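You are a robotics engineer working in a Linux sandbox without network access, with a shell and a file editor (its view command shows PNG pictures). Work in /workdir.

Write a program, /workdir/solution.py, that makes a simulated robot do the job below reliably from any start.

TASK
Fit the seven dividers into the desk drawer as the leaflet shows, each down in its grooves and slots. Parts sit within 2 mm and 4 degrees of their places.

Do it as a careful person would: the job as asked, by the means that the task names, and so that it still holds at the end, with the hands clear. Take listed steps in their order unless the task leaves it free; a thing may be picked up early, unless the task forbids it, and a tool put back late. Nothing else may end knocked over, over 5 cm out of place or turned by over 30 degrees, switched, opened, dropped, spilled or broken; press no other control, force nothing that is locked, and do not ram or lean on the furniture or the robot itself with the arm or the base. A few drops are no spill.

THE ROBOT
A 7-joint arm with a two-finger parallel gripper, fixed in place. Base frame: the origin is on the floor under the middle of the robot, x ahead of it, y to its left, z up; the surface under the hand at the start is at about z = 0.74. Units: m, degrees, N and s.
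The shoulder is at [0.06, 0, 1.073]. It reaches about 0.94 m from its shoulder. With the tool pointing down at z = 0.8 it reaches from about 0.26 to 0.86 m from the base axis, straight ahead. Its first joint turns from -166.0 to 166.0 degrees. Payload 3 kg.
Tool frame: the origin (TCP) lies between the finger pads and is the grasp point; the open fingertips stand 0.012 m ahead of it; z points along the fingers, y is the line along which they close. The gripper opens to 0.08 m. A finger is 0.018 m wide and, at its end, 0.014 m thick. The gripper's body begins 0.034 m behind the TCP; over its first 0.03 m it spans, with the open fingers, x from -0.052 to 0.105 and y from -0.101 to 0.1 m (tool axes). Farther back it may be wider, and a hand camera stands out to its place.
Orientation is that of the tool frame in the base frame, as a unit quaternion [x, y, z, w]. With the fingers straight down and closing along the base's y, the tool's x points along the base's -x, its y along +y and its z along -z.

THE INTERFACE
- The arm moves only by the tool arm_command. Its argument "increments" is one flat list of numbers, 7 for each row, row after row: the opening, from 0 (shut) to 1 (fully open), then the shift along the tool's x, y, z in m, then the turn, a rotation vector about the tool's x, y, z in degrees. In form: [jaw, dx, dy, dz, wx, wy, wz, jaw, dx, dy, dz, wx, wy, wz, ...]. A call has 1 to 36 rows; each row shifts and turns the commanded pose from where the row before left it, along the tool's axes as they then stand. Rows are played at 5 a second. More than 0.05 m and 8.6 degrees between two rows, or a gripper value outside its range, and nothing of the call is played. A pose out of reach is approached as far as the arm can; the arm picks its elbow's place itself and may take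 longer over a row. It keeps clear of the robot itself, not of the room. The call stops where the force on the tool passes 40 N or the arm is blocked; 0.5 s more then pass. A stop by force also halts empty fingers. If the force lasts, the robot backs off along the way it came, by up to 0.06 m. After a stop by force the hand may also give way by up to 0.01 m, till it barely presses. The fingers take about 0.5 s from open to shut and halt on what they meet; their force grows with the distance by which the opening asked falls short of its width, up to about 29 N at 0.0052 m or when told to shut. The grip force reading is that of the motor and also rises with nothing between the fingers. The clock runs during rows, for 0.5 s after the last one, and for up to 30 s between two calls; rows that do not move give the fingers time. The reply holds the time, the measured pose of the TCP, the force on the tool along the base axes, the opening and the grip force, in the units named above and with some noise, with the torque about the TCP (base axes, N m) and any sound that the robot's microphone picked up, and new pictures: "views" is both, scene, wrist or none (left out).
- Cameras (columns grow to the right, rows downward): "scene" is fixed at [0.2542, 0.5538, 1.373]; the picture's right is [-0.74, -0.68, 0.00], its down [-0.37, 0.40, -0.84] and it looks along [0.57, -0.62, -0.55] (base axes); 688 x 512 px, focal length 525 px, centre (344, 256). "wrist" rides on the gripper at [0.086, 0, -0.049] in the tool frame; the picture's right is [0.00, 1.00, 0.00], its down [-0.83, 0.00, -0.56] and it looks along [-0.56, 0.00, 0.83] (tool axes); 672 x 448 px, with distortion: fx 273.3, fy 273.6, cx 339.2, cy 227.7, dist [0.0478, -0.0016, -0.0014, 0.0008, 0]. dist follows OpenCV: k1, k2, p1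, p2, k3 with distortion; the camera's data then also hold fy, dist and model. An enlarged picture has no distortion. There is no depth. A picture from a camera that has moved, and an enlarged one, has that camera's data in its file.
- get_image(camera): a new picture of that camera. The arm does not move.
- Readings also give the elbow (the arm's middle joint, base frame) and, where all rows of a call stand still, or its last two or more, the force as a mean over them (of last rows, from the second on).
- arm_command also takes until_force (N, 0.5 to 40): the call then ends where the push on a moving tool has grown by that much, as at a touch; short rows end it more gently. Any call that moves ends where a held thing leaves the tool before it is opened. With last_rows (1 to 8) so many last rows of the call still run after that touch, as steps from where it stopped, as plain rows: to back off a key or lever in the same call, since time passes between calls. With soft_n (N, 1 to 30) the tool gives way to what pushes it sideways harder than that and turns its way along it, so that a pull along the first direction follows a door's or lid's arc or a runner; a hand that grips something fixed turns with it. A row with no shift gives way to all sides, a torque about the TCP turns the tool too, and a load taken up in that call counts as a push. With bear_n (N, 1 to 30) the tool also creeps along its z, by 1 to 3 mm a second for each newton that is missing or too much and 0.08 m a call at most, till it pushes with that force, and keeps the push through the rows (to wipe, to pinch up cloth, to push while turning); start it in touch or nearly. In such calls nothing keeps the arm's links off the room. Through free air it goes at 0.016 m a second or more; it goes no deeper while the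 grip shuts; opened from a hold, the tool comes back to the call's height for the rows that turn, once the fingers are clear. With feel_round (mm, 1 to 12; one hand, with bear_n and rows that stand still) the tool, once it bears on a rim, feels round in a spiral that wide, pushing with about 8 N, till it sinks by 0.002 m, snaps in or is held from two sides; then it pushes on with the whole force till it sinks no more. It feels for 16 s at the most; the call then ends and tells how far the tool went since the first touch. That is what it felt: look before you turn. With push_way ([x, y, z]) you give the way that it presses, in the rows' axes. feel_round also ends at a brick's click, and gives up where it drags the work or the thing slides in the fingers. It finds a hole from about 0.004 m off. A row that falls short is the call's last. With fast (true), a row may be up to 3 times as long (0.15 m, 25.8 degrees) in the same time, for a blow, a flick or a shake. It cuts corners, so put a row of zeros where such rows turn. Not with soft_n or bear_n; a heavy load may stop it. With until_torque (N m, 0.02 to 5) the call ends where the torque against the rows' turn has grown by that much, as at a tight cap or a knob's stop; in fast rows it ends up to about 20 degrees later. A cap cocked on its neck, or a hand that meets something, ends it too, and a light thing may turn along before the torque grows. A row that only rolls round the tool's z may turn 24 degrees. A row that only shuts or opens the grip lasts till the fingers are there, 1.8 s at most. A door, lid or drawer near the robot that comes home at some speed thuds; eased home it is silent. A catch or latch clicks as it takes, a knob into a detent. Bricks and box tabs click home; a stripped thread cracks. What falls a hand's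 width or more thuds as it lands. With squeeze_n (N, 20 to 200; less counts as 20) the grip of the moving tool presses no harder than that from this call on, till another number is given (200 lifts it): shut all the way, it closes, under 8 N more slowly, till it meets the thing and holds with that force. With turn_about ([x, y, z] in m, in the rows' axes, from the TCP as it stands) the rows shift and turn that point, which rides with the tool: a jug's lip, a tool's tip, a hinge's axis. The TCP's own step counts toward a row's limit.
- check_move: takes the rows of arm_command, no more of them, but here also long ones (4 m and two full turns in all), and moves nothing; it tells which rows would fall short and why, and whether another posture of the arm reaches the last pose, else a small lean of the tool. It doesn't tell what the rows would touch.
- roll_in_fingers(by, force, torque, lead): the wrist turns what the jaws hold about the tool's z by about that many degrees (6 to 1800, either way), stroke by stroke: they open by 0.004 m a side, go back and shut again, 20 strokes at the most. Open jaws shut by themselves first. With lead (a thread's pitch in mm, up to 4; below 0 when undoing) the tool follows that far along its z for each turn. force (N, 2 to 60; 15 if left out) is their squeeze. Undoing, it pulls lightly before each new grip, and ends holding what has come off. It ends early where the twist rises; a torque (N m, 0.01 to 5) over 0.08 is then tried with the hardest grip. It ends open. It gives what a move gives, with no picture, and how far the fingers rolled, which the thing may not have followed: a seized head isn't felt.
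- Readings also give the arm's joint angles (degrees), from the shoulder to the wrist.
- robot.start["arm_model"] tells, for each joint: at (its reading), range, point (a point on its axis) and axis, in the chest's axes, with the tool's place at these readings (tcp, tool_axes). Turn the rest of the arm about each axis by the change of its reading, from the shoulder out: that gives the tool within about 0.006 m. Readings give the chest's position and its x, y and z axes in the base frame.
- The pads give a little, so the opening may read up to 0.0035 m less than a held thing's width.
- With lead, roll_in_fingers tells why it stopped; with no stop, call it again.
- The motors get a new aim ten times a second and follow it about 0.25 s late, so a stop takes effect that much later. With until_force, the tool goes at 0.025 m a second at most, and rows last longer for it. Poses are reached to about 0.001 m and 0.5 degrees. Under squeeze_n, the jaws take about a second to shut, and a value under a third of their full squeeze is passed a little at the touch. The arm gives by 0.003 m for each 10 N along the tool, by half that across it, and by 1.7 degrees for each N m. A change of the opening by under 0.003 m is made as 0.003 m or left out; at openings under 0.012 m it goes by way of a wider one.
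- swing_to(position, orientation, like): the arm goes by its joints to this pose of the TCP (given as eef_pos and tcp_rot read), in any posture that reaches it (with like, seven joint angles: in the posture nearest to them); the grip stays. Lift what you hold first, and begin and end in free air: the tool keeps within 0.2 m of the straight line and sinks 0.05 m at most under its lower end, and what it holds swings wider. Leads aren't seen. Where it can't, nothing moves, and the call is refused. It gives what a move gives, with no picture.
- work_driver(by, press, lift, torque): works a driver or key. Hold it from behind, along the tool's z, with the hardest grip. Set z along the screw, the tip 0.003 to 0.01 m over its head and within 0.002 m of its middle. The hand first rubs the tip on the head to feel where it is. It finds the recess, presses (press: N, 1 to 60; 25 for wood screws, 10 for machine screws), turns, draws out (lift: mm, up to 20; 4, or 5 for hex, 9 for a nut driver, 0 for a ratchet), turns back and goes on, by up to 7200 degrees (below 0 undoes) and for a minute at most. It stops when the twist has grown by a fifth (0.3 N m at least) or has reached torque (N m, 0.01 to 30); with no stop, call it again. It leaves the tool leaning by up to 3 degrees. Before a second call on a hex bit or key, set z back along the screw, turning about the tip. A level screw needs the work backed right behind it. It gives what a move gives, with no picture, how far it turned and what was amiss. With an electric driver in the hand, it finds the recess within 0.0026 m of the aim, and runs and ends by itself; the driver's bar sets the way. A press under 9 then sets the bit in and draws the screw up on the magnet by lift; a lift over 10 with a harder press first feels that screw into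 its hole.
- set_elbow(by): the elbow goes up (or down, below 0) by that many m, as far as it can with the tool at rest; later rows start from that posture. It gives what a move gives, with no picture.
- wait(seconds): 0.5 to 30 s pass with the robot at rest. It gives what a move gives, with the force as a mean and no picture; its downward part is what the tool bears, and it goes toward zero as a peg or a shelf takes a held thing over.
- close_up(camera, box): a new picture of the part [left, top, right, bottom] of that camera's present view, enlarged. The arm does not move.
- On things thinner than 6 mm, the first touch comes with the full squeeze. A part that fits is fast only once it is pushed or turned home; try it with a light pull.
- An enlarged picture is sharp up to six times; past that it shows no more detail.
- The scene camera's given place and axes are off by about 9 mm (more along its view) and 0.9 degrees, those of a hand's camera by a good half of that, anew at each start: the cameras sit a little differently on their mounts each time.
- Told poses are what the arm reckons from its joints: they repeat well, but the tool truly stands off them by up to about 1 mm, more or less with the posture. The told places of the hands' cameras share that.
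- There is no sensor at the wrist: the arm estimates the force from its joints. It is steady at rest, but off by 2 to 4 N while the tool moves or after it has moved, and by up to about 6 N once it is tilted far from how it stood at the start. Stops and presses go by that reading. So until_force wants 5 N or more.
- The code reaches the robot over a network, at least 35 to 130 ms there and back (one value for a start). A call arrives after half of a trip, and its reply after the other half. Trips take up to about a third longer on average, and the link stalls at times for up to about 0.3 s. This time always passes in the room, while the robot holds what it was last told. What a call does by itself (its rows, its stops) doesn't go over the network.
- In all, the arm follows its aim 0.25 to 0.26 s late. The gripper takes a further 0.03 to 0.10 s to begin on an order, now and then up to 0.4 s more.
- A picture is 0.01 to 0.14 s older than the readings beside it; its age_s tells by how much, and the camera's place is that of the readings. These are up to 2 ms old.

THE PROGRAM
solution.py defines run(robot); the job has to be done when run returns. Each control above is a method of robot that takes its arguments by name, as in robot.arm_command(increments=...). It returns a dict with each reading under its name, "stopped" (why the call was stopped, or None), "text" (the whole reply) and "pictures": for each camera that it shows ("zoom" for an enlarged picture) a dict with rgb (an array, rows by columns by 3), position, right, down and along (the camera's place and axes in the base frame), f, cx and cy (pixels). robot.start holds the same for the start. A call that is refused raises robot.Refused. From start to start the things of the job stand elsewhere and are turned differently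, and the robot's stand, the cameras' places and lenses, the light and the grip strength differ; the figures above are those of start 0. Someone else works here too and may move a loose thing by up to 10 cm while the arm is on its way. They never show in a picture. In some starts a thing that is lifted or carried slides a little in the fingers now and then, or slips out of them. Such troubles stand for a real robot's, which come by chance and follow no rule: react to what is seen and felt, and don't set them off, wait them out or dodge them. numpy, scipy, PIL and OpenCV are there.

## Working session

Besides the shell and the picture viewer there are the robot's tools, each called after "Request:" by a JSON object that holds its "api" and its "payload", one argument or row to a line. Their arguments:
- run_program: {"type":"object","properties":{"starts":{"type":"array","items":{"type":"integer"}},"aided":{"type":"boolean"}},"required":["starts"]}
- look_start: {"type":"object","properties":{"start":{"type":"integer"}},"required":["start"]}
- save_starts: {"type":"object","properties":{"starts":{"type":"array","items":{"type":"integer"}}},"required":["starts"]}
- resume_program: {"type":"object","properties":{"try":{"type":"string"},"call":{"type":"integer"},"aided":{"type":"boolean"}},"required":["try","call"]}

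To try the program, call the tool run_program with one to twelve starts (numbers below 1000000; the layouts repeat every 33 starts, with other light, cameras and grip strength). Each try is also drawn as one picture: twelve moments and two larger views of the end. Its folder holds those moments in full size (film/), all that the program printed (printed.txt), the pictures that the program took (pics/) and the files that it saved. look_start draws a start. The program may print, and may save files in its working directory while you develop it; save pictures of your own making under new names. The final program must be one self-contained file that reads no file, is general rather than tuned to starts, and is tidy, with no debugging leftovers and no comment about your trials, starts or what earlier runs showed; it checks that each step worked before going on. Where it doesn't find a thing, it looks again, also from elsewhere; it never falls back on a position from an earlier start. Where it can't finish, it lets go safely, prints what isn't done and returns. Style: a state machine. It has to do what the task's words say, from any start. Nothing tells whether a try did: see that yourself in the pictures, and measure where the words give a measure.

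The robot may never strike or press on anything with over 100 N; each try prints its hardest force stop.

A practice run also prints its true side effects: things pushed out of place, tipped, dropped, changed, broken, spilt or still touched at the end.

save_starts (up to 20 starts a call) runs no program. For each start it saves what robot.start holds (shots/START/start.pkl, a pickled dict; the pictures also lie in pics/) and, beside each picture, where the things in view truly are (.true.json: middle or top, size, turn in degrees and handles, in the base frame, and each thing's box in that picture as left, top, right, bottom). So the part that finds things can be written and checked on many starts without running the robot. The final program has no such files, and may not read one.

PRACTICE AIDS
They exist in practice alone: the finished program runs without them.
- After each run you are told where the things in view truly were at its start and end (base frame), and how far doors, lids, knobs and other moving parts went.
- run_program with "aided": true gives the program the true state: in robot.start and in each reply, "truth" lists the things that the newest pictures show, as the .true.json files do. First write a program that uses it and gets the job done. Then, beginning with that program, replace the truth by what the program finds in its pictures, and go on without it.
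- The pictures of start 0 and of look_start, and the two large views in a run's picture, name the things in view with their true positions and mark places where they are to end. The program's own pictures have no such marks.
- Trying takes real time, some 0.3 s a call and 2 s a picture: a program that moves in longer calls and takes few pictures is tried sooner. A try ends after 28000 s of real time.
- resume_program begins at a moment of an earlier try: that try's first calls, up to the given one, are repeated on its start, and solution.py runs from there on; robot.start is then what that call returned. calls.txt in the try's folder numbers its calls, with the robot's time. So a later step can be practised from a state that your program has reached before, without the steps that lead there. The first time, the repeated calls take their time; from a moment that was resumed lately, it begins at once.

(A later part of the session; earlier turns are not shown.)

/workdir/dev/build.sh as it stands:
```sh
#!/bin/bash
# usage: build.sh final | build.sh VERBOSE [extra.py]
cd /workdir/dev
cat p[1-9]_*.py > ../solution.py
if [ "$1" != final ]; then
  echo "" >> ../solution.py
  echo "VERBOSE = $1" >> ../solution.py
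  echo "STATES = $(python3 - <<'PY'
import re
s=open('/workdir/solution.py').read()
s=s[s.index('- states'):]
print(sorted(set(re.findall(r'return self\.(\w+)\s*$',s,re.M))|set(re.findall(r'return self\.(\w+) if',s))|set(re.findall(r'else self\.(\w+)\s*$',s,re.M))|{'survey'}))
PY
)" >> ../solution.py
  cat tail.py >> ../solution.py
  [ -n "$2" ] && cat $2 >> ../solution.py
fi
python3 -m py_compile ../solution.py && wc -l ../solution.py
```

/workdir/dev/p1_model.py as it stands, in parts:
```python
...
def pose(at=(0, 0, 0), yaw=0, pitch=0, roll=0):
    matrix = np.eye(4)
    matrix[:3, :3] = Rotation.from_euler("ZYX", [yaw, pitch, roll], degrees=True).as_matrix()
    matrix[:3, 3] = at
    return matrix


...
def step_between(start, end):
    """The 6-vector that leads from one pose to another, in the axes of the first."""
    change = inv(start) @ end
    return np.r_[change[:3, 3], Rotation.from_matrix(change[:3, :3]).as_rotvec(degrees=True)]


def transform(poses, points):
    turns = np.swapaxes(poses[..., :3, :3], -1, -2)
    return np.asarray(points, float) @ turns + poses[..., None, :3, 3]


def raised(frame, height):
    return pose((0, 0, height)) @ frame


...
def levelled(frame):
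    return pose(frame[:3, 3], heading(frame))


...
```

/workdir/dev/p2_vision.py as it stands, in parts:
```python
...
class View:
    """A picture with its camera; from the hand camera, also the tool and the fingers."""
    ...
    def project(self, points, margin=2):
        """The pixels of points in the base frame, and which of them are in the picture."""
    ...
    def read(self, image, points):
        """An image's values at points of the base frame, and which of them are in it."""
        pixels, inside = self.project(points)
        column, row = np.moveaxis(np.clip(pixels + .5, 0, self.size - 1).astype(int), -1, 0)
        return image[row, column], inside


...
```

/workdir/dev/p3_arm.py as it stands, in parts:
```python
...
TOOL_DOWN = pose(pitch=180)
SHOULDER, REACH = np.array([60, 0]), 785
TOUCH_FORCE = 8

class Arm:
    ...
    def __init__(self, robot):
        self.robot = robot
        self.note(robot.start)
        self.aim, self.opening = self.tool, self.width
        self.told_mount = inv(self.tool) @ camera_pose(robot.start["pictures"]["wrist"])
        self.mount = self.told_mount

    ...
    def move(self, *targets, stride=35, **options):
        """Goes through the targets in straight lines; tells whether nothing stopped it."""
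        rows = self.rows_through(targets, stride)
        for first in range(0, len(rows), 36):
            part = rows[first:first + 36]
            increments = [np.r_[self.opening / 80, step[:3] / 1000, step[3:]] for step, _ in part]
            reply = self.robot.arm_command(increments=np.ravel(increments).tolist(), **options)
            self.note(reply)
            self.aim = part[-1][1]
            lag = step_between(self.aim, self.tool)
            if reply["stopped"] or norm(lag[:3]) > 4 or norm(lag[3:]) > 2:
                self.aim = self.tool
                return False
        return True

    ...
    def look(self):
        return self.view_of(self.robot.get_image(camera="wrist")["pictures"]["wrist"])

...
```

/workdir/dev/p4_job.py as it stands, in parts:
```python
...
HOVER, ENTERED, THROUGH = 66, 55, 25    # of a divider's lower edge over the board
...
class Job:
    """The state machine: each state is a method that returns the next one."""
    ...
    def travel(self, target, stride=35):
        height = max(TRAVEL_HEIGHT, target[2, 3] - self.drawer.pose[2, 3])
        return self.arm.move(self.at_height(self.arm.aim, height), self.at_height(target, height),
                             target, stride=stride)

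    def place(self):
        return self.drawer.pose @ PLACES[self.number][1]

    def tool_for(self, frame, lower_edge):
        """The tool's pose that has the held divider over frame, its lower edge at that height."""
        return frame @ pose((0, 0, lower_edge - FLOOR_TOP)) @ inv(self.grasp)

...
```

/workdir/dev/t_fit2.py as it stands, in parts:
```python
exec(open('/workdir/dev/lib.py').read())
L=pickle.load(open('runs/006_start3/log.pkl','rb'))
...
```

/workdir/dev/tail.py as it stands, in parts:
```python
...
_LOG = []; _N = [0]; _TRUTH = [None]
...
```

Request:
{"api": "run_program", "payload": {
  "starts": [2,4,6,7,9,10],
  "aided": true
}}

```text
start 2: the program ran to its end; ended at 266 s after 170 calls; force stops 0; side effects: none; picture: runs/011_start2/film.png
truly, at the start (base frame, m): long divider middle [0.283, 0.728, 0.78], turned 45.0 degrees; long divider middle [0.251, 0.76, 0.78], turned 45.0 degrees; cross divider middle [0.219, 0.792, 0.78], turned 45.0 degrees; cross divider middle [0.187, 0.824, 0.78], turned 45.0 degrees; short divider middle [0.608, 0.403, 0.78], turned 45.0 degrees; short divider middle [0.643, 0.368, 0.78], turned 45.0 degrees; short divider middle [0.679, 0.332, 0.78], turned 45.0 degrees; seat cover middle [0.835, 0.172, 0.798], its own corners [[0.826, -0.003, 0.799], [1.005, 0.169, 0.799], [0.845, 0.338, 0.799], [0.667, 0.166, 0.799]], 100% lying open; stool seat board middle [0.834, 0.17, 0.789], turned 45.0 degrees
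truly, at the end (base frame, m): long divider middle [0.474, 0.601, 0.786], turned 135.0 degrees; long divider middle [0.424, 0.552, 0.786], turned 135.0 degrees; cross divider middle [0.413, 0.612, 0.786], turned 45.0 degrees; cross divider middle [0.484, 0.541, 0.786], turned 45.0 degrees; short divider middle [0.357, 0.625, 0.786], turned 45.0 degrees; short divider middle [0.427, 0.555, 0.786], turned 45.0 degrees; short divider middle [0.498, 0.484, 0.786], turned 45.0 degrees; grooved desk drawer middle [0.437, 0.564, 0.792], turned -45.0 degrees; divider kit board middle [0.442, 0.569, 0.756], turned -45.0 degrees; divider leaflet middle [0.661, 0.79, 0.873], turned -47.0 degrees
6.23 753.99   0.     0.    45.03]
align[0] 22-25 > enter ends y [0.16 0.29] x 0.32 z [66.03 67.01] grasp [  0.76   0.18 -13.3   -0.    -0.49  -0.12]
enter[0] 26-27 > seat ends y [0.22 0.46] x 0.07 z [53.99 55.15] grasp [  0.72   0.2  -13.29  -0.    -0.5   -0.1 ]
seat[0] 28-28 > release z [4.79 6.58]
inspect[0] 31-32 > choose [-0.91  0.22 -0.01  0.2   0.04 -0.04] 0.86
align[1] 42-53 > enter ends y [0.   0.14] x -0.00 z [66.17 65.51] grasp [  0.39   0.19 -13.46  -0.    -0.13  -0.11]
enter[1] 54-55 > seat ends y [0.23 0.43] x -0.00 z [55.39 54.69] grasp [  0.39   0.19 -13.44  -0.    -0.13  -0.12]
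seat[1] 56-56 > release z [5.78 5.78]
inspect[1] 59-60 > choose [-0.46  0.28  0.15 -0.06  0.03 -0.  ] 0.85
align[2] 70-75 > enter ends y [0.41 0.25] x 0.10 z [66.01 66.43] grasp [ 54.32   0.   -13.71   0.     0.1   -0.14]
enter[2] 76-77 > seat ends y [ 0.12 -0.07] x 0.40 z [54.35 56.01] grasp [ 54.6   -0.01 -13.3    0.    -0.21  -0.15]
seat[2] 78-78 > release z [5.78 7.41]
inspect[2] 81-82 > choose [-1.94  0.56 -0.43 -0.03 -0.18 -0.11] 0.72
align[3] 92-99 > enter ends y [-0.24 -0.01] x -0.23 z [65.61 66.65] grasp [ 66.02  -0.07 -13.32  -0.02   0.02  -0.17]
enter[3] 100-101 > seat ends y [-0.61 -0.4 ] x 0.30 z [54.48 56.51] grasp [ 66.19  -0.08 -12.89  -0.03  -0.23  -0.18]
seat[3] 102-102 > release z [5.73 7.82]
inspect[3] 105-106 > choose [ 0.08 -0.04 -0.59 -0.3   0.23 -0.05] 0.82
align[4] 116-117 > enter ends y [-0.07 -0.34] x -0.11 z [65.73 65.26] grasp [ 22.53   0.08 -14.22   0.01   0.22  -0.13]
enter[4] 118-119 > seat ends y [-0.21 -0.27] x -0.23 z [55.3  54.91] grasp [ 22.67   0.18 -14.3    0.01   0.19  -0.06]
seat[4] 120-120 > release z [6.32 6.17]
inspect[4] 123-124 > choose [ 0.49 -0.21  0.24  0.21  0.03 -0.05] 0.71
align[5] 134-137 > enter ends y [-0.15  0.26] x -0.17 z [66.35 66.5 ] grasp [ 23.     0.09 -13.44  -0.     0.09  -0.13]
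enter[5] 138-139 > seat ends y [-0.28  0.09] x -0.10 z [55.49 55.6 ] grasp [ 23.08   0.08 -13.49  -0.01   0.08  -0.15]
seat[5] 140-140 > release z [5.98 6.53]
inspect[5] 143-144 > choose [ 0.28  0.11 -0.04  0.12 -0.23  0.16] 0.73
align[6] 154-161 > enter ends y [0.43 0.19] x 0.22 z [65.91 65.48] grasp [ 23.03   0.14 -13.57  -0.02   0.17  -0.11]
enter[6] 162-163 > seat ends y [0.38 0.1 ] x -0.19 z [55.45 55.1 ] grasp [ 23.1    0.11 -13.59  -0.02   0.13  -0.13]
seat[6] 164-164 > release z [6.28 6.52]
inspect[6] 167-168 > choose [ 0.27  0.51  0.39 -0.3  -0.39  0.11] 0.80
All seven dividers are in place.
finish[None] 169-170 > None

start 4: the program crashed; ended at 3 s after 1 calls; force stops 0; side effects: none; picture: runs/011_start4/film.png
truly, at the start (base frame, m): long divider middle [0.715, 0.165, 0.78], turned 0.0 degrees; long divider middle [0.715, 0.21, 0.78], turned 0.0 degrees; cross divider middle [0.715, 0.255, 0.78], turned 0.0 degrees; cross divider middle [0.715, 0.3, 0.78], turned 0.0 degrees; short divider middle [0.715, -0.295, 0.78], turned 0.0 degrees; short divider middle [0.715, -0.345, 0.78], turned 0.0 degrees; short divider middle [0.715, -0.395, 0.78], turned 0.0 degrees
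truly, at the end (base frame, m): long divider middle [0.715, 0.165, 0.78], turned 0.0 degrees; long divider middle [0.715, 0.21, 0.78], turned 0.0 degrees; cross divider middle [0.715, 0.255, 0.78], turned 0.0 degrees; cross divider middle [0.715, 0.3, 0.78], turned 0.0 degrees; short divider middle [0.715, -0.295, 0.78], turned 0.0 degrees; short divider middle [0.715, -0.345, 0.78], turned 0.0 degrees; short divider middle [0.715, -0.395, 0.78], turned 0.0 degrees
Traceback (most recent call last):
  File "solution.py", line 824, in run
    _run(_Robot(robot))
    ~~~~^^^^^^^^^^^^^^^
  File "solution.py", line 755, in run
    state = state()
  File "solution.py", line 806, in g
    nxt = f(self)
  File "solution.py", line 609, in survey
    self.arm.move(self.over_drawer(pose((-50, 0, 260))))
    ~~~~~~~~~~~~~^^^^^^^^^^^^^^^^^^^^^^^^^^^^^^^^^^^^^^^
  File "solution.py", line 480, in move
    reply = self.robot.arm_command(increments=np.ravel(increments).tolist(), **options)
  File "solution.py", line 776, in g
    rep = f(**kw); _N[0] += 1
Refused: 1.0012500000000002 is not a number from 0 to 1

start 6: the program ran to its end; ended at 124 s after 84 calls; force stops 0; side effects: none; picture: runs/011_start6/film.png
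truly, at the start (base frame, m): long divider middle [0.665, 0.215, 0.78], turned 0.0 degrees; long divider middle [0.665, 0.26, 0.78], turned 0.0 degrees; cross divider middle [0.665, 0.305, 0.78], turned 0.0 degrees; cross divider middle [0.665, 0.35, 0.78], turned 0.0 degrees; short divider middle [0.665, -0.245, 0.78], turned 0.0 degrees; short divider middle [0.665, -0.295, 0.78], turned 0.0 degrees; short divider middle [0.665, -0.345, 0.78], turned 0.0 degrees; grooved desk drawer middle [0.658, -0.01, 0.792], turned -90.0 degrees; divider kit board middle [0.665, -0.01, 0.756], turned -90.0 degrees
truly, at the end (base frame, m): long divider middle [0.71, -0.01, 0.786], turned 90.0 degrees; long divider middle [0.64, -0.01, 0.786], turned 90.0 degrees; cross divider middle [0.675, 0.04, 0.786], turned 0.0 degrees; cross divider middle [0.665, 0.35, 0.78], turned 0.0 degrees; short divider middle [0.665, -0.245, 0.78], turned 0.0 degrees; short divider middle [0.665, -0.295, 0.78], turned 0.0 degrees; short divider middle [0.665, -0.345, 0.78], turned 0.0 degrees; grooved desk drawer middle [0.658, -0.01, 0.792], turned -90.0 degrees; divider kit board middle [0.665, -0.01, 0.756], turned -90.0 degrees; divider leaflet middle [0.98, -0.049, 0.873], turned -81.0 degrees
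survey[None] 1-2 > calibrate 
calibrate[None] 3-12 > choose [ 2.6   1.52 -1.53  0.02  0.12 -0.18][674.6   -9.58 754.44   0.     0.    -0.18]
align[0] 22-29 > enter ends y [-0.03  0.49] x -0.38 z [66.38 65.77] grasp [ -0.19   0.78 -14.23  -0.01   0.26  -0.23]
enter[0] 30-31 > seat ends y [-0.05  0.33] x -0.41 z [55.29 54.62] grasp [ -0.19   0.77 -14.22  -0.01   0.25  -0.24]
seat[0] 32-32 > release z [6.52 6.33]
inspect[0] 35-36 > choose [ 0.13  0.17  0.11  0.06 -0.    0.1 ] 0.85
align[1] 46-51 > enter ends y [0.11 0.11] x 0.15 z [65.73 66.1 ] grasp [ -0.03   0.79 -13.94  -0.01   0.25  -0.22]
enter[1] 52-53 > seat ends y [0.29 0.37] x 0.02 z [54.83 55.01] grasp [ -0.06   0.8  -13.95  -0.01   0.29  -0.22]
seat[1] 54-54 > release z [6.43 6.66]
inspect[1] 57-58 > choose [ 0.47  0.25  0.11 -0.23 -0.03  0.02] 0.83
align[2] 68-75 > enter ends y [-0.37 -0.16] x 0.40 z [65.76 65.44] grasp [ 54.1    0.49 -13.69  -0.     0.    -0.26]
enter[2] 76-77 > seat ends y [-0.02  0.2 ] x 0.88 z [55.3  55.63] grasp [ 54.23   0.47 -13.39  -0.    -0.18  -0.27]
seat[2] 78-78 > release z [6.93 7.48]
Not done: not seated

start 7: the program ran to its end; ended at 237 s after 154 calls; force stops 0; side effects: none; picture: runs/011_start7/film.png
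truly, at the start (base frame, m): long divider middle [0.665, 0.265, 0.78], turned 0.0 degrees; long divider middle [0.665, 0.31, 0.78], turned 0.0 degrees; cross divider middle [0.665, 0.355, 0.78], turned 0.0 degrees; cross divider middle [0.665, 0.4, 0.78], turned 0.0 degrees; short divider middle [0.665, -0.195, 0.78], turned 0.0 degrees; short divider middle [0.665, -0.245, 0.78], turned 0.0 degrees; short divider middle [0.665, -0.295, 0.78], turned 0.0 degrees; grooved desk drawer middle [0.658, 0.04, 0.792], turned -90.0 degrees; divider kit board middle [0.665, 0.04, 0.756], turned -90.0 degrees
truly, at the end (base frame, m): long divider middle [0.71, 0.04, 0.786], turned 90.0 degrees; long divider middle [0.64, 0.04, 0.786], turned 90.0 degrees; cross divider middle [0.675, 0.09, 0.786], turned 0.0 degrees; cross divider middle [0.675, -0.01, 0.786], turned 0.0 degrees; short divider middle [0.644, 0.14, 0.786], turned 0.0 degrees; short divider middle [0.644, 0.04, 0.786], turned 0.0 degrees; short divider middle [0.644, -0.06, 0.786], turned 0.0 degrees; grooved desk drawer middle [0.657, 0.04, 0.792], turned -90.0 degrees; divider kit board middle [0.665, 0.04, 0.756], turned -90.0 degrees; divider leaflet middle [0.958, 0.054, 0.873], turned -89.0 degrees
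.57 755.57   0.     0.    -0.15]
align[0] 22-25 > enter ends y [0.17 0.23] x 0.04 z [66.42 66.11] grasp [  0.38   0.2  -13.84   0.04  -0.02  -0.16]
enter[0] 26-27 > seat ends y [0.42 0.41] x 0.21 z [55.05 54.67] grasp [  0.36   0.2  -13.84   0.05  -0.01  -0.16]
seat[0] 28-28 > release z [6.24 5.92]
inspect[0] 31-32 > choose [-0.35  0.07  0.1   0.    0.03 -0.03] 0.87
align[1] 42-47 > enter ends y [-0.3   0.04] x 0.14 z [65.5  66.04] grasp [  0.5    0.21 -14.34   0.05  -0.09  -0.15]
enter[1] 48-49 > seat ends y [-0.26 -0.  ] x -0.23 z [55.23 55.63] grasp [  0.49   0.21 -14.31   0.06  -0.1   -0.16]
seat[1] 50-50 > release z [5.94 6.32]
inspect[1] 53-54 > choose [ 0.01  0.4   0.27 -0.01  0.09 -0.02] 0.85
align[2] 64-65 > enter ends y [ 0.1  -0.01] x -0.17 z [65.64 65.38] grasp [ 54.05   0.19 -14.64   0.02   0.25  -0.1 ]
enter[2] 66-67 > seat ends y [ 0.23 -0.08] x 0.05 z [55.29 55.85] grasp [ 54.28   0.12 -14.39   0.03   0.03  -0.16]
seat[2] 68-68 > release z [5.88 6.19]
inspect[2] 71-72 > choose [ 3.92  0.3  -0.1   0.01  0.28  0.07] 0.85
align[3] 82-83 > enter ends y [-0.13 -0.11] x -0.09 z [65.81 65.68] grasp [ 54.04   0.18 -14.44   0.04   0.26  -0.09]
enter[3] 84-85 > seat ends y [-0.07 -0.15] x 0.04 z [54.93 55.39] grasp [ 54.19   0.13 -14.22   0.05   0.11  -0.13]
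seat[3] 86-86 > release z [5.7  6.24]
inspect[3] 89-90 > choose [-0.32 -0.2   0.28 -0.27 -0.33  0.03] 0.83
align[4] 100-101 > enter ends y [ 0.25 -0.04] x -0.39 z [66.56 65.75] grasp [ 22.89   0.22 -14.56   0.01   0.02  -0.11]
enter[4] 102-103 > seat ends y [-0.06 -0.52] x 0.00 z [55.27 55.15] grasp [ 23.19   0.17 -14.39   0.01  -0.24  -0.19]
seat[4] 104-104 > release z [6.69 6.5 ]
inspect[4] 107-108 > choose [ 0.01  0.18  0.22  0.27  0.16 -0.11] 0.69
align[5] 118-123 > enter ends y [ 0.23 -0.25] x -0.09 z [65.55 66.28] grasp [ 22.9    0.26 -14.56   0.01   0.19  -0.09]
enter[5] 124-125 > seat ends y [ 0.18 -0.47] x 0.06 z [54.7  55.95] grasp [ 23.15   0.22 -14.48   0.01   0.01  -0.16]
seat[5] 126-126 > release z [5.75 6.48]
inspect[5] 129-130 > choose [-0.39  0.47 -0.1   0.16  0.03  0.01] 0.63
align[6] 140-145 > enter ends y [-0.35  0.26] x -0.00 z [66.28 66.31] grasp [ 22.95   0.24 -14.52   0.03   0.36  -0.1 ]
enter[6] 146-147 > seat ends y [0.21 0.6 ] x -0.06 z [54.48 55.19] grasp [ 23.21   0.2  -14.36   0.04   0.1   -0.18]
seat[6] 148-148 > release z [6.11 6.85]
inspect[6] 151-152 > choose [-0.36 -0.16  0.31 -0.24  0.23  0.05] 0.72
All seven dividers are in place.
finish[None] 153-154 > None

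start 9: the program ran to its end; ended at 34 s after 22 calls; force stops 0; side effects: none; picture: runs/011_start9/film.png
truly, at the start (base frame, m): long divider middle [0.665, 0.215, 0.78], turned 0.0 degrees; long divider middle [0.665, 0.26, 0.78], turned 0.0 degrees; cross divider middle [0.665, 0.305, 0.78], turned 0.0 degrees; cross divider middle [0.665, 0.35, 0.78], turned 0.0 degrees; short divider middle [0.665, -0.245, 0.78], turned 0.0 degrees; short divider middle [0.665, -0.295, 0.78], turned 0.0 degrees; short divider middle [0.665, -0.345, 0.78], turned 0.0 degrees; grooved desk drawer middle [0.658, -0.01, 0.792], turned -90.0 degrees; divider kit board middle [0.665, -0.01, 0.756], turned -90.0 degrees
truly, at the end (base frame, m): long divider middle [0.716, 0.037, 0.796], turned 64.0 degrees; long divider middle [0.665, 0.26, 0.78], turned 0.0 degrees; cross divider middle [0.665, 0.305, 0.78], turned 0.0 degrees; cross divider middle [0.665, 0.35, 0.78], turned 0.0 degrees; short divider middle [0.665, -0.245, 0.78], turned 0.0 degrees; short divider middle [0.665, -0.295, 0.78], turned 0.0 degrees; short divider middle [0.665, -0.345, 0.78], turned 0.0 degrees; grooved desk drawer middle [0.658, -0.01, 0.792], turned -90.0 degrees; divider kit board middle [0.665, -0.01, 0.756], turned -90.0 degrees; divider leaflet middle [0.985, 0.04, 0.873], turned -101.0 degrees
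survey[None] 1-2 > calibrate 
calibrate[None] 3-12 > choose [-0.5   4.23  1.35 -0.77  0.    0.32][675.63  -8.97 754.63   0.     0.    -0.06]
   ! 20 t: 33.8 | contact_force: [0.4, 0.8, -0.5] | width: 0.0 | stopped in row 16: the held thing left the tool; the commanded pose is now the measured one
Not done: dropped

start 10: the program ran to its end; ended at 33 s after 22 calls; force stops 0; side effects: none; picture: runs/011_start10/film.png
truly, at the start (base frame, m): long divider middle [0.665, 0.165, 0.78], turned 0.0 degrees; long divider middle [0.665, 0.21, 0.78], turned 0.0 degrees; cross divider middle [0.665, 0.255, 0.78], turned 0.0 degrees; cross divider middle [0.665, 0.3, 0.78], turned 0.0 degrees; short divider middle [0.665, -0.295, 0.78], turned 0.0 degrees; short divider middle [0.665, -0.345, 0.78], turned 0.0 degrees; short divider middle [0.665, -0.395, 0.78], turned 0.0 degrees; grooved desk drawer middle [0.658, -0.06, 0.792], turned -90.0 degrees
truly, at the end (base frame, m): long divider middle [0.711, -0.053, 0.814], turned 85.0 degrees; long divider middle [0.665, 0.21, 0.78], turned 0.0 degrees; cross divider middle [0.665, 0.255, 0.78], turned 0.0 degrees; cross divider middle [0.665, 0.3, 0.78], turned 0.0 degrees; short divider middle [0.665, -0.295, 0.78], turned 0.0 degrees; short divider middle [0.665, -0.345, 0.78], turned 0.0 degrees; short divider middle [0.665, -0.395, 0.78], turned 0.0 degrees; grooved desk drawer middle [0.658, -0.06, 0.792], turned -90.0 degrees; divider kit board middle [0.665, -0.06, 0.756], turned -90.0 degrees; divider leaflet middle [0.992, -0.085, 0.873], turned -89.0 degrees
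truly, parts that move: first panel cam turns from 0 (shut) to 170 (open) degrees: -0 at the start, -0 to -0 on the way, -0 at the end
survey[None] 1-2 > calibrate 
calibrate[None] 3-12 > choose [-1.9  -0.69 -7.38 -0.16 -0.44 -0.14][675.6  -59.38 754.54   0.     0.    -0.03]
   ! 20 t: 33.3 | contact_force: [0.3, 0.3, 0.1] | width: 0.0 | stopped in row 19: the held thing left the tool; the commanded pose is now the measured one
Not done: dropped
```

```bash
cd /workdir; python3 -c "
import pickle,glob,cv2,numpy as np
ims=[]
for s in (9,10):
    L=pickle.load(open(f'runs/011_start{s}/log.pkl','rb'))
    for e in L:
        if e[0]=='call' and e[1] in (17,19,20,21):
            r=e[4]; print(e[1],e[2],len(e[3].get('increments',[]))//7,r.get('t'),r.get('eef_pos'),r.get('tcp_rot'),r.get('width'),r.get('grip_force'),[ (x['centre'],x['yaw'],x['tilt'],x['size'],x['foot_top_z']) for x in r.get('truth',[]) if x['name']=='long divider'][:1])
    w=cv2.imread(sorted(glob.glob(f'runs/011_start{s}/pics/*wrist.png'))[-1]); c=cv2.imread(sorted(glob.glob(f'runs/011_start{s}/pics/*scene.png'))[-1])
    ims.append(np.hstack([w,c[40:488]]))
cv2.imwrite('pics/drops.png',np.vstack(ims))
"
```

```text
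17 arm_command 3 28.1 [0.6654, 0.2153, 0.794] [0.001, 1.0, 0.001, -0.002] 0.004 28.1 [([0.665, 0.215, 0.78], 0.0, 0, [0.307, 0.004, 0.05], [0.755, 0.805])]
19 arm_command 6 30.1 [0.6655, 0.2151, 0.8187] [0.001, 1.0, 0.001, -0.002] 0.004 27.9 [([0.665, 0.215, 0.805], 0.0, 0, [0.307, 0.004, 0.05], [0.78, 0.83])]
20 arm_command 20 33.8 [0.7047, 0.0243, 0.8994] [-0.622, 0.783, 0.001, -0.001] 0.0 22.2 [([0.716, 0.037, 0.796], 64.0, 90, [0.307, 0.004, 0.05], [0.761, 0.832])]
21 get_image 0 None None None None None [([0.716, 0.037, 0.796], 64.0, 90, [0.307, 0.004, 0.05], [0.761, 0.832])]
17 arm_command 3 27.2 [0.6654, 0.166, 0.7931] [0.0, 1.0, -0.003, -0.001] 0.0041 37.0 [([0.665, 0.166, 0.78], 0.0, 0, [0.307, 0.004, 0.05], [0.755, 0.805])]
19 arm_command 6 29.2 [0.6654, 0.1664, 0.8182] [-0.001, 1.0, -0.003, -0.001] 0.0041 36.9 [([0.665, 0.166, 0.805], 0.0, 0, [0.307, 0.004, 0.05], [0.78, 0.83])]
20 arm_command 20 33.3 [0.7118, -0.0587, 0.8842] [0.708, -0.706, -0.003, -0.002] 0.0 29.3 [([0.711, -0.053, 0.814], 85.0, 11, [0.307, 0.004, 0.05], [0.761, 0.868])]
21 get_image 0 None None None None None [([0.711, -0.053, 0.814], 85.0, 11, [0.307, 0.004, 0.05], [0.761, 0.868])]
```

View /workdir/pics/drops.png

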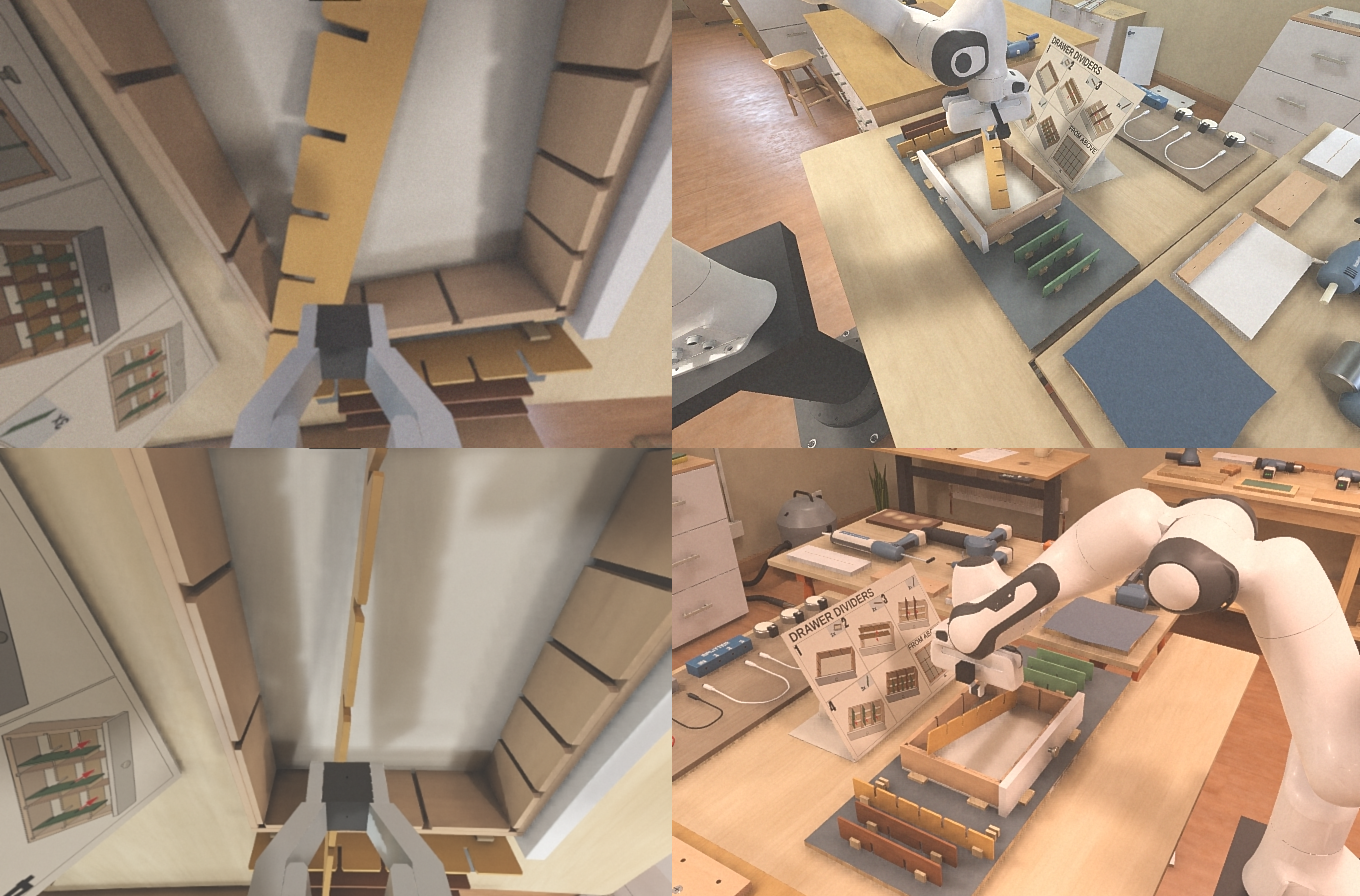

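```bash
cd /workdir; sed -i 's/self.aim, self.opening = self.tool, self.width/self.aim, self.opening = self.tool, FULL_OPENING/; s/self.opening \/ 80/self.opening \/ FULL_OPENING/; s/^TOUCH_FORCE = 8/TOUCH_FORCE, FULL_OPENING = 8, 80/' dev/p3_arm.py
cat > dev/x_deep.py <<'EOF'
GRIP_HEIGHT = 0
TRAVEL_HEIGHT = 131
def _tr(job):
    t=[x for x in _TRUTH[0] if x['name']=='long divider']
    t=min(t,key=lambda x:norm(np.array(x['centre'])*1000-job.arm.tool[:3,3]))
    return np.array(t['centre'])*1000-job.arm.tool[:3,3], t['tilt'], job.arm.width
def _run(robot):
    job=Job(robot); state=job.survey
    while state.__name__!='carry': state=state()
    a=job.arm; home=a.aim
    a.move(raised(a.aim,25),stride=8); print(_tr(job))
    for i in range(7):
        job.travel(job.tool_for(levelled(job.place()),HOVER+25),stride=25); print('there',_LOG[-1][4]['t'],_tr(job))
        if a.width<1: break
        job.travel(raised(home,60),stride=25); print('back',_LOG[-1][4]['t'],_tr(job))
        if a.width<1: break
    a.look()
EOF
dev/build.sh 0 x_deep.py
```

```text
843 ../solution.py
```

Request:
{"api": "run_program", "payload": {
  "starts": [9,10,1],
  "aided": true
}}

```text
start 9: the program ran to its end; ended at 52 s after 29 calls; force stops 1, the hardest at 40 N; side effects: none; picture: runs/012_start9/film.png
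truly, at the start (base frame, m): long divider middle [0.665, 0.215, 0.78], turned 0.0 degrees; long divider middle [0.665, 0.26, 0.78], turned 0.0 degrees; cross divider middle [0.665, 0.305, 0.78], turned 0.0 degrees; cross divider middle [0.665, 0.35, 0.78], turned 0.0 degrees; short divider middle [0.665, -0.245, 0.78], turned 0.0 degrees; short divider middle [0.665, -0.295, 0.78], turned 0.0 degrees; short divider middle [0.665, -0.345, 0.78], turned 0.0 degrees; grooved desk drawer middle [0.658, -0.01, 0.792], turned -90.0 degrees; divider kit board middle [0.665, -0.01, 0.756], turned -90.0 degrees
truly, at the end (base frame, m): long divider middle [0.717, 0.031, 0.796], turned 70.0 degrees; long divider middle [0.665, 0.26, 0.78], turned 0.0 degrees; cross divider middle [0.665, 0.305, 0.78], turned 0.0 degrees; cross divider middle [0.665, 0.35, 0.78], turned 0.0 degrees; short divider middle [0.665, -0.245, 0.78], turned 0.0 degrees; short divider middle [0.665, -0.295, 0.78], turned 0.0 degrees; short divider middle [0.665, -0.345, 0.78], turned 0.0 degrees; grooved desk drawer middle [0.658, -0.01, 0.792], turned -90.0 degrees; divider kit board middle [0.665, -0.01, 0.756], turned -90.0 degrees; divider leaflet middle [0.985, 0.04, 0.873], turned -101.0 degrees
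survey[None] 1-2 > calibrate 
calibrate[None] 3-12 > choose [-0.63  4.16  1.46 -0.78  0.01  0.34][675.63  -9.01 754.54   0.     0.    -0.09]
   ! 16 t: 26.6 | contact_force: [0.4, -0.8, -1.2] | width: 0.024 | stops so far: 1, the hardest at 40 N | stopped in row 9: the force on the tool passed its limit at 40 N (the readings are from after the stop); the commanded pose is now the measured one
(array([-0.9, -0.6, -2.2]), 0, 4.0)
there 41.9 (array([ 0.1, -1.4, -1.6]), 0, 4.0)
back 46.1 (array([-0.8, -1. , -2. ]), 0, 4.0)
there 50.4 (array([ 0.4, -1.4, -1.3]), 0, 4.0)
   ! 28 t: 52.2 | contact_force: [-1.0, -1.2, -0.5] | width: 0.0 | stops so far: 1, the hardest at 40 N | stopped in row 7: the held thing left the tool; the commanded pose is now the measured one
back 52.2 (array([ 24. , -47.8, -90.2]), 91, 0.0)

start 10: the program ran to its end; ended at 102 s after 44 calls; force stops 0; side effects: div long1 is still touched; picture: runs/012_start10/film.png
truly, at the start (base frame, m): long divider middle [0.665, 0.165, 0.78], turned 0.0 degrees; long divider middle [0.665, 0.21, 0.78], turned 0.0 degrees; cross divider middle [0.665, 0.255, 0.78], turned 0.0 degrees; cross divider middle [0.665, 0.3, 0.78], turned 0.0 degrees; short divider middle [0.665, -0.295, 0.78], turned 0.0 degrees; short divider middle [0.665, -0.345, 0.78], turned 0.0 degrees; short divider middle [0.665, -0.395, 0.78], turned 0.0 degrees; grooved desk drawer middle [0.658, -0.06, 0.792], turned -90.0 degrees
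truly, at the end (base frame, m): long divider middle [0.664, 0.166, 0.838], turned 0.0 degrees; long divider middle [0.665, 0.21, 0.78], turned 0.0 degrees; cross divider middle [0.665, 0.255, 0.78], turned 0.0 degrees; cross divider middle [0.665, 0.3, 0.78], turned 0.0 degrees; short divider middle [0.665, -0.295, 0.78], turned 0.0 degrees; short divider middle [0.665, -0.345, 0.78], turned 0.0 degrees; short divider middle [0.665, -0.395, 0.78], turned 0.0 degrees; grooved desk drawer middle [0.658, -0.06, 0.792], turned -90.0 degrees; divider kit board middle [0.665, -0.06, 0.756], turned -90.0 degrees; divider leaflet middle [0.992, -0.085, 0.873], turned -89.0 degrees; first panel cam middle [0.85, 0.55, 0.836], turned to -0.0 degrees (shut 0.0, open 170.0)
truly, parts that move: first panel cam turns from 0 (shut) to 170 (open) degrees: -0 at the start, -0 to -0 on the way, -0 at the end
survey[None] 1-2 > calibrate 
calibrate[None] 3-12 > choose [-1.98 -0.69 -7.41 -0.16 -0.44 -0.09][675.62 -59.41 754.55   0.     0.    -0.07]
   ! 16 t: 25.7 | contact_force: [-1.0, 0.4, 2.3] | width: 0.0237 | stopped in row 9: the force on the tool changed by as much as was asked; the commanded pose now lies on the row's line, as far along as the tool got
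   ! 21 t: 32.6 | contact_force: [-0.3, 0.7, 1.0] | width: 0.0237 | stopped in row 9: the force on the tool changed by as much as was asked; the commanded pose now lies on the row's line, as far along as the tool got
(array([-1.4,  0.7, -2.5]), 0, 4.1000000000000005)
there 47.7 (array([-0.1, -2. , -2.6]), 0, 4.1000000000000005)
back 51.9 (array([-1.4,  0.4, -1.9]), 0, 4.1000000000000005)
there 56.0 (array([ 0.2, -1.4, -2.5]), 1, 4.1000000000000005)
back 60.2 (array([-1.5, -0.3, -1.9]), 0, 4.1000000000000005)
there 64.4 (array([ 0.7, -1.7, -2.4]), 1, 4.1000000000000005)
back 68.7 (array([-1.2, -0.4, -2. ]), 0, 4.1000000000000005)
there 73.0 (array([ 0.5, -2.1, -2.7]), 1, 4.1000000000000005)
back 77.2 (array([-1.3, -0.5, -2.9]), 0, 4.1000000000000005)
there 81.4 (array([-0.2, -1.6, -2.2]), 1, 4.1000000000000005)
back 85.6 (array([-1.1,  0.1, -1.8]), 0, 4.1000000000000005)
there 89.7 (array([-0.1, -1.4, -2.5]), 1, 4.1000000000000005)
back 93.9 (array([-1.6, -0.2, -2.9]), 0, 4.1000000000000005)
there 98.0 (array([ 0.1, -1.1, -1.9]), 0, 4.1000000000000005)
back 102.2 (array([-1.4, -0.6, -2.2]), 0, 4.1000000000000005)

start 1: the program ran to its end; ended at 95 s after 39 calls; force stops 0; side effects: none; picture: runs/012_start1/film.png
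truly, at the start (base frame, m): long divider middle [0.283, 0.728, 0.78], turned 45.0 degrees; long divider middle [0.251, 0.76, 0.78], turned 45.0 degrees; cross divider middle [0.219, 0.792, 0.78], turned 45.0 degrees; cross divider middle [0.188, 0.824, 0.78], turned 45.0 degrees; short divider middle [0.608, 0.403, 0.78], turned 45.0 degrees; short divider middle [0.644, 0.368, 0.78], turned 45.0 degrees; short divider middle [0.679, 0.332, 0.78], turned 45.0 degrees; grooved desk drawer middle [0.437, 0.564, 0.792], turned -45.0 degrees; divider kit board middle [0.442, 0.569, 0.756], turned -45.0 degrees
truly, at the end (base frame, m): long divider middle [0.45, 0.64, 0.796], turned 113.0 degrees; long divider middle [0.251, 0.76, 0.78], turned 45.0 degrees; cross divider middle [0.219, 0.792, 0.78], turned 45.0 degrees; cross divider middle [0.188, 0.824, 0.78], turned 45.0 degrees; short divider middle [0.608, 0.403, 0.78], turned 45.0 degrees; short divider middle [0.644, 0.368, 0.78], turned 45.0 degrees; short divider middle [0.679, 0.332, 0.78], turned 45.0 degrees; grooved desk drawer middle [0.437, 0.564, 0.792], turned -45.0 degrees; divider kit board middle [0.442, 0.569, 0.756], turned -45.0 degrees; divider leaflet middle [0.639, 0.803, 0.873], turned -42.0 degrees
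survey[None] 1-2 > calibrate 
calibrate[None] 3-12 > choose [ 2.    1.26 -7.12 -0.25 -0.24  0.08][449.68 576.88 754.35   0.     0.    44.97]
   ! 16 t: 27.3 | contact_force: [-1.0, 0.8, 0.9] | width: 0.024 | stopped in row 8: the force on the tool changed by as much as was asked; the commanded pose now lies on the row's line, as far along as the tool got
(array([-1.5, -0.3, -2.4]), 0, 4.0)
there 42.5 (array([ 0.7,  0. , -2.1]), 0, 4.0)
back 46.8 (array([-1.2, -0.4, -2.8]), 0, 4.0)
there 51.0 (array([ 0. , -0.2, -2.5]), 0, 4.0)
back 55.2 (array([-0.8, -0.4, -2.6]), 0, 4.0)
there 59.4 (array([-0.2, -0.4, -2.5]), 0, 4.0)
back 63.6 (array([-0.7, -0.6, -2.2]), 0, 4.0)
there 67.8 (array([ 0.4,  0.3, -2.1]), 0, 4.0)
back 71.9 (array([-0.9, -0.6, -2.9]), 0, 4.0)
there 76.1 (array([ 0.4, -0.3, -2.6]), 0, 4.0)
back 80.4 (array([-0.3, -0.6, -1.9]), 0, 4.0)
there 84.6 (array([ 0.2, -0.2, -2.5]), 0, 4.0)
back 88.8 (array([-1. , -0.7, -1.9]), 0, 4.0)
there 93.0 (array([ 0.1, -0.4, -2.1]), 0, 4.0)
   ! 38 t: 94.7 | contact_force: [-0.2, -1.3, 0.8] | width: 0.0 | stopped in row 7: the held thing left the tool; the commanded pose is now the measured one
back 94.7 (array([ 51.2, -12.4, -89.2]), 89, 0.0)
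```

```bash
cd /workdir; cat > dev/x_hand.py <<'EOF'
def _run(robot):
    job=Job(robot); a=job.arm
    cam=job.views[0].camera
    print(cam)
    # put the hand 0.42 m in front of the scene camera, level with it
    d=cam[:3,2].copy(); 
    at=cam[:3,3]+d*480
    print(at)
    b=np.degrees(np.arctan2(d[1],d[0])); el=np.degrees(np.arcsin(-d[2]))
    out=[]
    for name,T in [('side',pose(at,b,-el)@pose(yaw=90)@TOOL_DOWN),('front',pose(at,b,-el)@pose(yaw=0)@TOOL_DOWN),('side0',pose(at,b,0)@pose(yaw=90)@TOOL_DOWN)]:
        r=robot.check_move(increments=np.r_[1,step_between(a.aim,T)*[.001,.001,.001,1,1,1]].tolist()); print({k:v for k,v in r.items()})
        print(a.move(T))
        v=a.look()
        px,_=job.views[0].project(transform(v.tool,[(0,0,-60)])); u,w=px[0]
        r=robot.close_up(camera='scene',box=[int(u-170),int(w-128),int(u+170),int(w+128)])
        out.append((name,v.tool,r['pictures']['zoom']))
    _pk.dump(out,open('hand.pkl','wb'))
EOF
dev/build.sh 0 x_hand.py; python3 - <<'EOF'
import json
for s in range(36):
    j=json.load(open(f'/workdir/shots/{s}/pics/000_scene.json'))
    if s<12: print(s,j.get('position'),j.get('along'))
EOF
```

```text
844 ../solution.py
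0 [0.2542, 0.5538, 1.373] [0.5659, -0.6185, -0.5452]
1 [0.0947, 0.3361, 2.1586] [0.4821, 0.0794, -0.8725]
2 [-0.3867, 0.5219, 1.1854] [0.9283, -0.0102, -0.3718]
3 [0.2256, 0.3834, 1.8468] [0.4571, -0.4579, -0.7625]
4 [-0.2194, 0.7869, 1.2254] [0.7005, -0.666, -0.2563]
5 [-0.6384, 1.2966, 2.0198] [0.5922, -0.6558, -0.4682]
6 [0.1343, 0.5703, 2.1026] [0.4323, -0.5314, -0.7285]
7 [0.4071, -0.4927, 1.3038] [0.552, 0.5746, -0.6043]
8 [-0.4278, 1.2718, 1.5064] [0.7707, -0.445, -0.4561]
9 [0.4045, -0.4936, 1.3014] [0.3524, 0.5047, -0.7881]
10 [0.1296, 0.8542, 1.6203] [0.416, -0.7334, -0.5377]
11 [-0.2442, 0.3189, 2.1618] [0.6724, 0.0375, -0.7393]
```

Request:
{"api": "run_program", "payload": {
  "starts": [0],
  "aided": true
}}

```text
start 0: the program ran to its end; ended at 11 s after 12 calls; force stops 0; side effects: none; picture: runs/013_start0/film.png
truly, at the start (base frame, m): long divider middle [0.715, 0.165, 0.78], turned 0.0 degrees; long divider middle [0.715, 0.21, 0.78], turned 0.0 degrees; cross divider middle [0.715, 0.255, 0.78], turned 0.0 degrees; cross divider middle [0.715, 0.3, 0.78], turned 0.0 degrees; short divider middle [0.715, -0.295, 0.78], turned 0.0 degrees; short divider middle [0.715, -0.345, 0.78], turned 0.0 degrees; short divider middle [0.715, -0.395, 0.78], turned 0.0 degrees; grooved desk drawer middle [0.708, -0.06, 0.792], turned -90.0 degrees; divider kit board middle [0.715, -0.06, 0.756], turned -90.0 degrees
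truly, at the end (base frame, m): long divider middle [0.715, 0.165, 0.78], turned 0.0 degrees; long divider middle [0.715, 0.21, 0.78], turned 0.0 degrees; cross divider middle [0.715, 0.255, 0.78], turned 0.0 degrees; cross divider middle [0.715, 0.3, 0.78], turned 0.0 degrees; short divider middle [0.715, -0.295, 0.78], turned 0.0 degrees; short divider middle [0.715, -0.345, 0.78], turned 0.0 degrees; short divider middle [0.715, -0.395, 0.78], turned 0.0 degrees
r', 'centre': [0.708, -0.06, 0.792], 'size': [0.348, 0.269, 0.074], 'yaw': -90.0, 'tilt': 0, 'foot_top_z': [0.755, 0.829]}, {'name': 'divider kit board', 'centre': [0.715, -0.06, 0.756], 'size': [0.8, 0.32, 0.033], 'yaw': -90.0, 'tilt': 0, 'foot_top_z': [0.74, 0.773]}], 'pictures': {}}
True
{'stopped': None, 'text': 'every row is in reach', 'every row is in reach': '', 'truth': [{'name': 'long divider', 'centre': [0.715, 0.165, 0.78], 'size': [0.307, 0.004, 0.05], 'yaw': 0.0, 'tilt': 0, 'foot_top_z': [0.755, 0.805]}, {'name': 'long divider', 'centre': [0.715, 0.21, 0.78], 'size': [0.307, 0.004, 0.05], 'yaw': 0.0, 'tilt': 0, 'foot_top_z': [0.755, 0.805]}, {'name': 'cross divider', 'centre': [0.715, 0.255, 0.78], 'size': [0.217, 0.004, 0.05], 'yaw': 0.0, 'tilt': 0, 'foot_top_z': [0.755, 0.805]}, {'name': 'cross divider', 'centre': [0.715, 0.3, 0.78], 'size': [0.217, 0.004, 0.05], 'yaw': 0.0, 'tilt': 0, 'foot_top_z': [0.755, 0.805]}, {'name': 'short divider', 'centre': [0.715, -0.295, 0.78], 'size': [0.156, 0.004, 0.05], 'yaw': 0.0, 'tilt': 0, 'foot_top_z': [0.755, 0.805]}, {'name': 'short divider', 'centre': [0.715, -0.345, 0.78], 'size': [0.156, 0.004, 0.05], 'yaw': 0.0, 'tilt': 0, 'foot_top_z': [0.755, 0.805]}, {'name': 'short divider', 'centre': [0.715, -0.395, 0.78], 'size': [0.156, 0.004, 0.05], 'yaw': 0.0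, 'tilt': 0, 'foot_top_z': [0.755, 0.805]}], 'pictures': {}}
True
{'stopped': None, 'text': 'every row is in reach', 'every row is in reach': '', 'truth': [{'name': 'long divider', 'centre': [0.715, 0.165, 0.78], 'size': [0.307, 0.004, 0.05], 'yaw': 0.0, 'tilt': 0, 'foot_top_z': [0.755, 0.805]}, {'name': 'long divider', 'centre': [0.715, 0.21, 0.78], 'size': [0.307, 0.004, 0.05], 'yaw': 0.0, 'tilt': 0, 'foot_top_z': [0.755, 0.805]}, {'name': 'cross divider', 'centre': [0.715, 0.255, 0.78], 'size': [0.217, 0.004, 0.05], 'yaw': 0.0, 'tilt': 0, 'foot_top_z': [0.755, 0.805]}, {'name': 'cross divider', 'centre': [0.715, 0.3, 0.78], 'size': [0.217, 0.004, 0.05], 'yaw': 0.0, 'tilt': 0, 'foot_top_z': [0.755, 0.805]}, {'name': 'short divider', 'centre': [0.715, -0.295, 0.78], 'size': [0.156, 0.004, 0.05], 'yaw': 0.0, 'tilt': 0, 'foot_top_z': [0.755, 0.805]}, {'name': 'short divider', 'centre': [0.715, -0.345, 0.78], 'size': [0.156, 0.004, 0.05], 'yaw': 0.0, 'tilt': 0, 'foot_top_z': [0.755, 0.805]}, {'name': 'short divider', 'centre': [0.715, -0.395, 0.78], 'size': [0.156, 0.004, 0.05], 'yaw': 0.0, 'tilt': 0, 'foot_top_z': [0.755, 0.805]}], 'pictures': {}}
True
```

```bash
cd /workdir; cat > dev/t_hand.py <<'EOF'
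exec(open('/workdir/dev/lib.py').read())
H=pickle.load(open('runs/013_start0/hand.pkl','rb'))
ims=[]
for name,tool,pic in H[:2]:
    v=View(pic); print(v.size,v.focal)
    S=1.3
    im=cv2.resize(v.rgb.astype(np.uint8),None,fx=S,fy=S,interpolation=cv2.INTER_CUBIC)
    ax=0 if name=='side' else 1
    for a in range(-120,121,20):
        for z in range(-160,21,20):
            p=np.zeros(3); p[ax]=a; p[2]=z
            px,_=v.project(transform(tool,[p])); q=tuple((px[0]*S).astype(int))
            cv2.circle(im,q,2,(255,0,0) if a and z else (0,0,255),-1)
            if z==20: cv2.putText(im,str(a),(q[0]-10,q[1]+14),0,.4,(255,0,0),1)
            if a==-120: cv2.putText(im,str(z),(q[0]+4,q[1]+4),0,.4,(255,0,0),1)
    ims.append(im)
cv2.imwrite('pics/hand.png',np.hstack(ims)[...,::-1])
EOF
python3 dev/t_hand.py
```

```text
[688 512] [1049.5 1049.5]
[688 512] [1049.5 1049.5]
```

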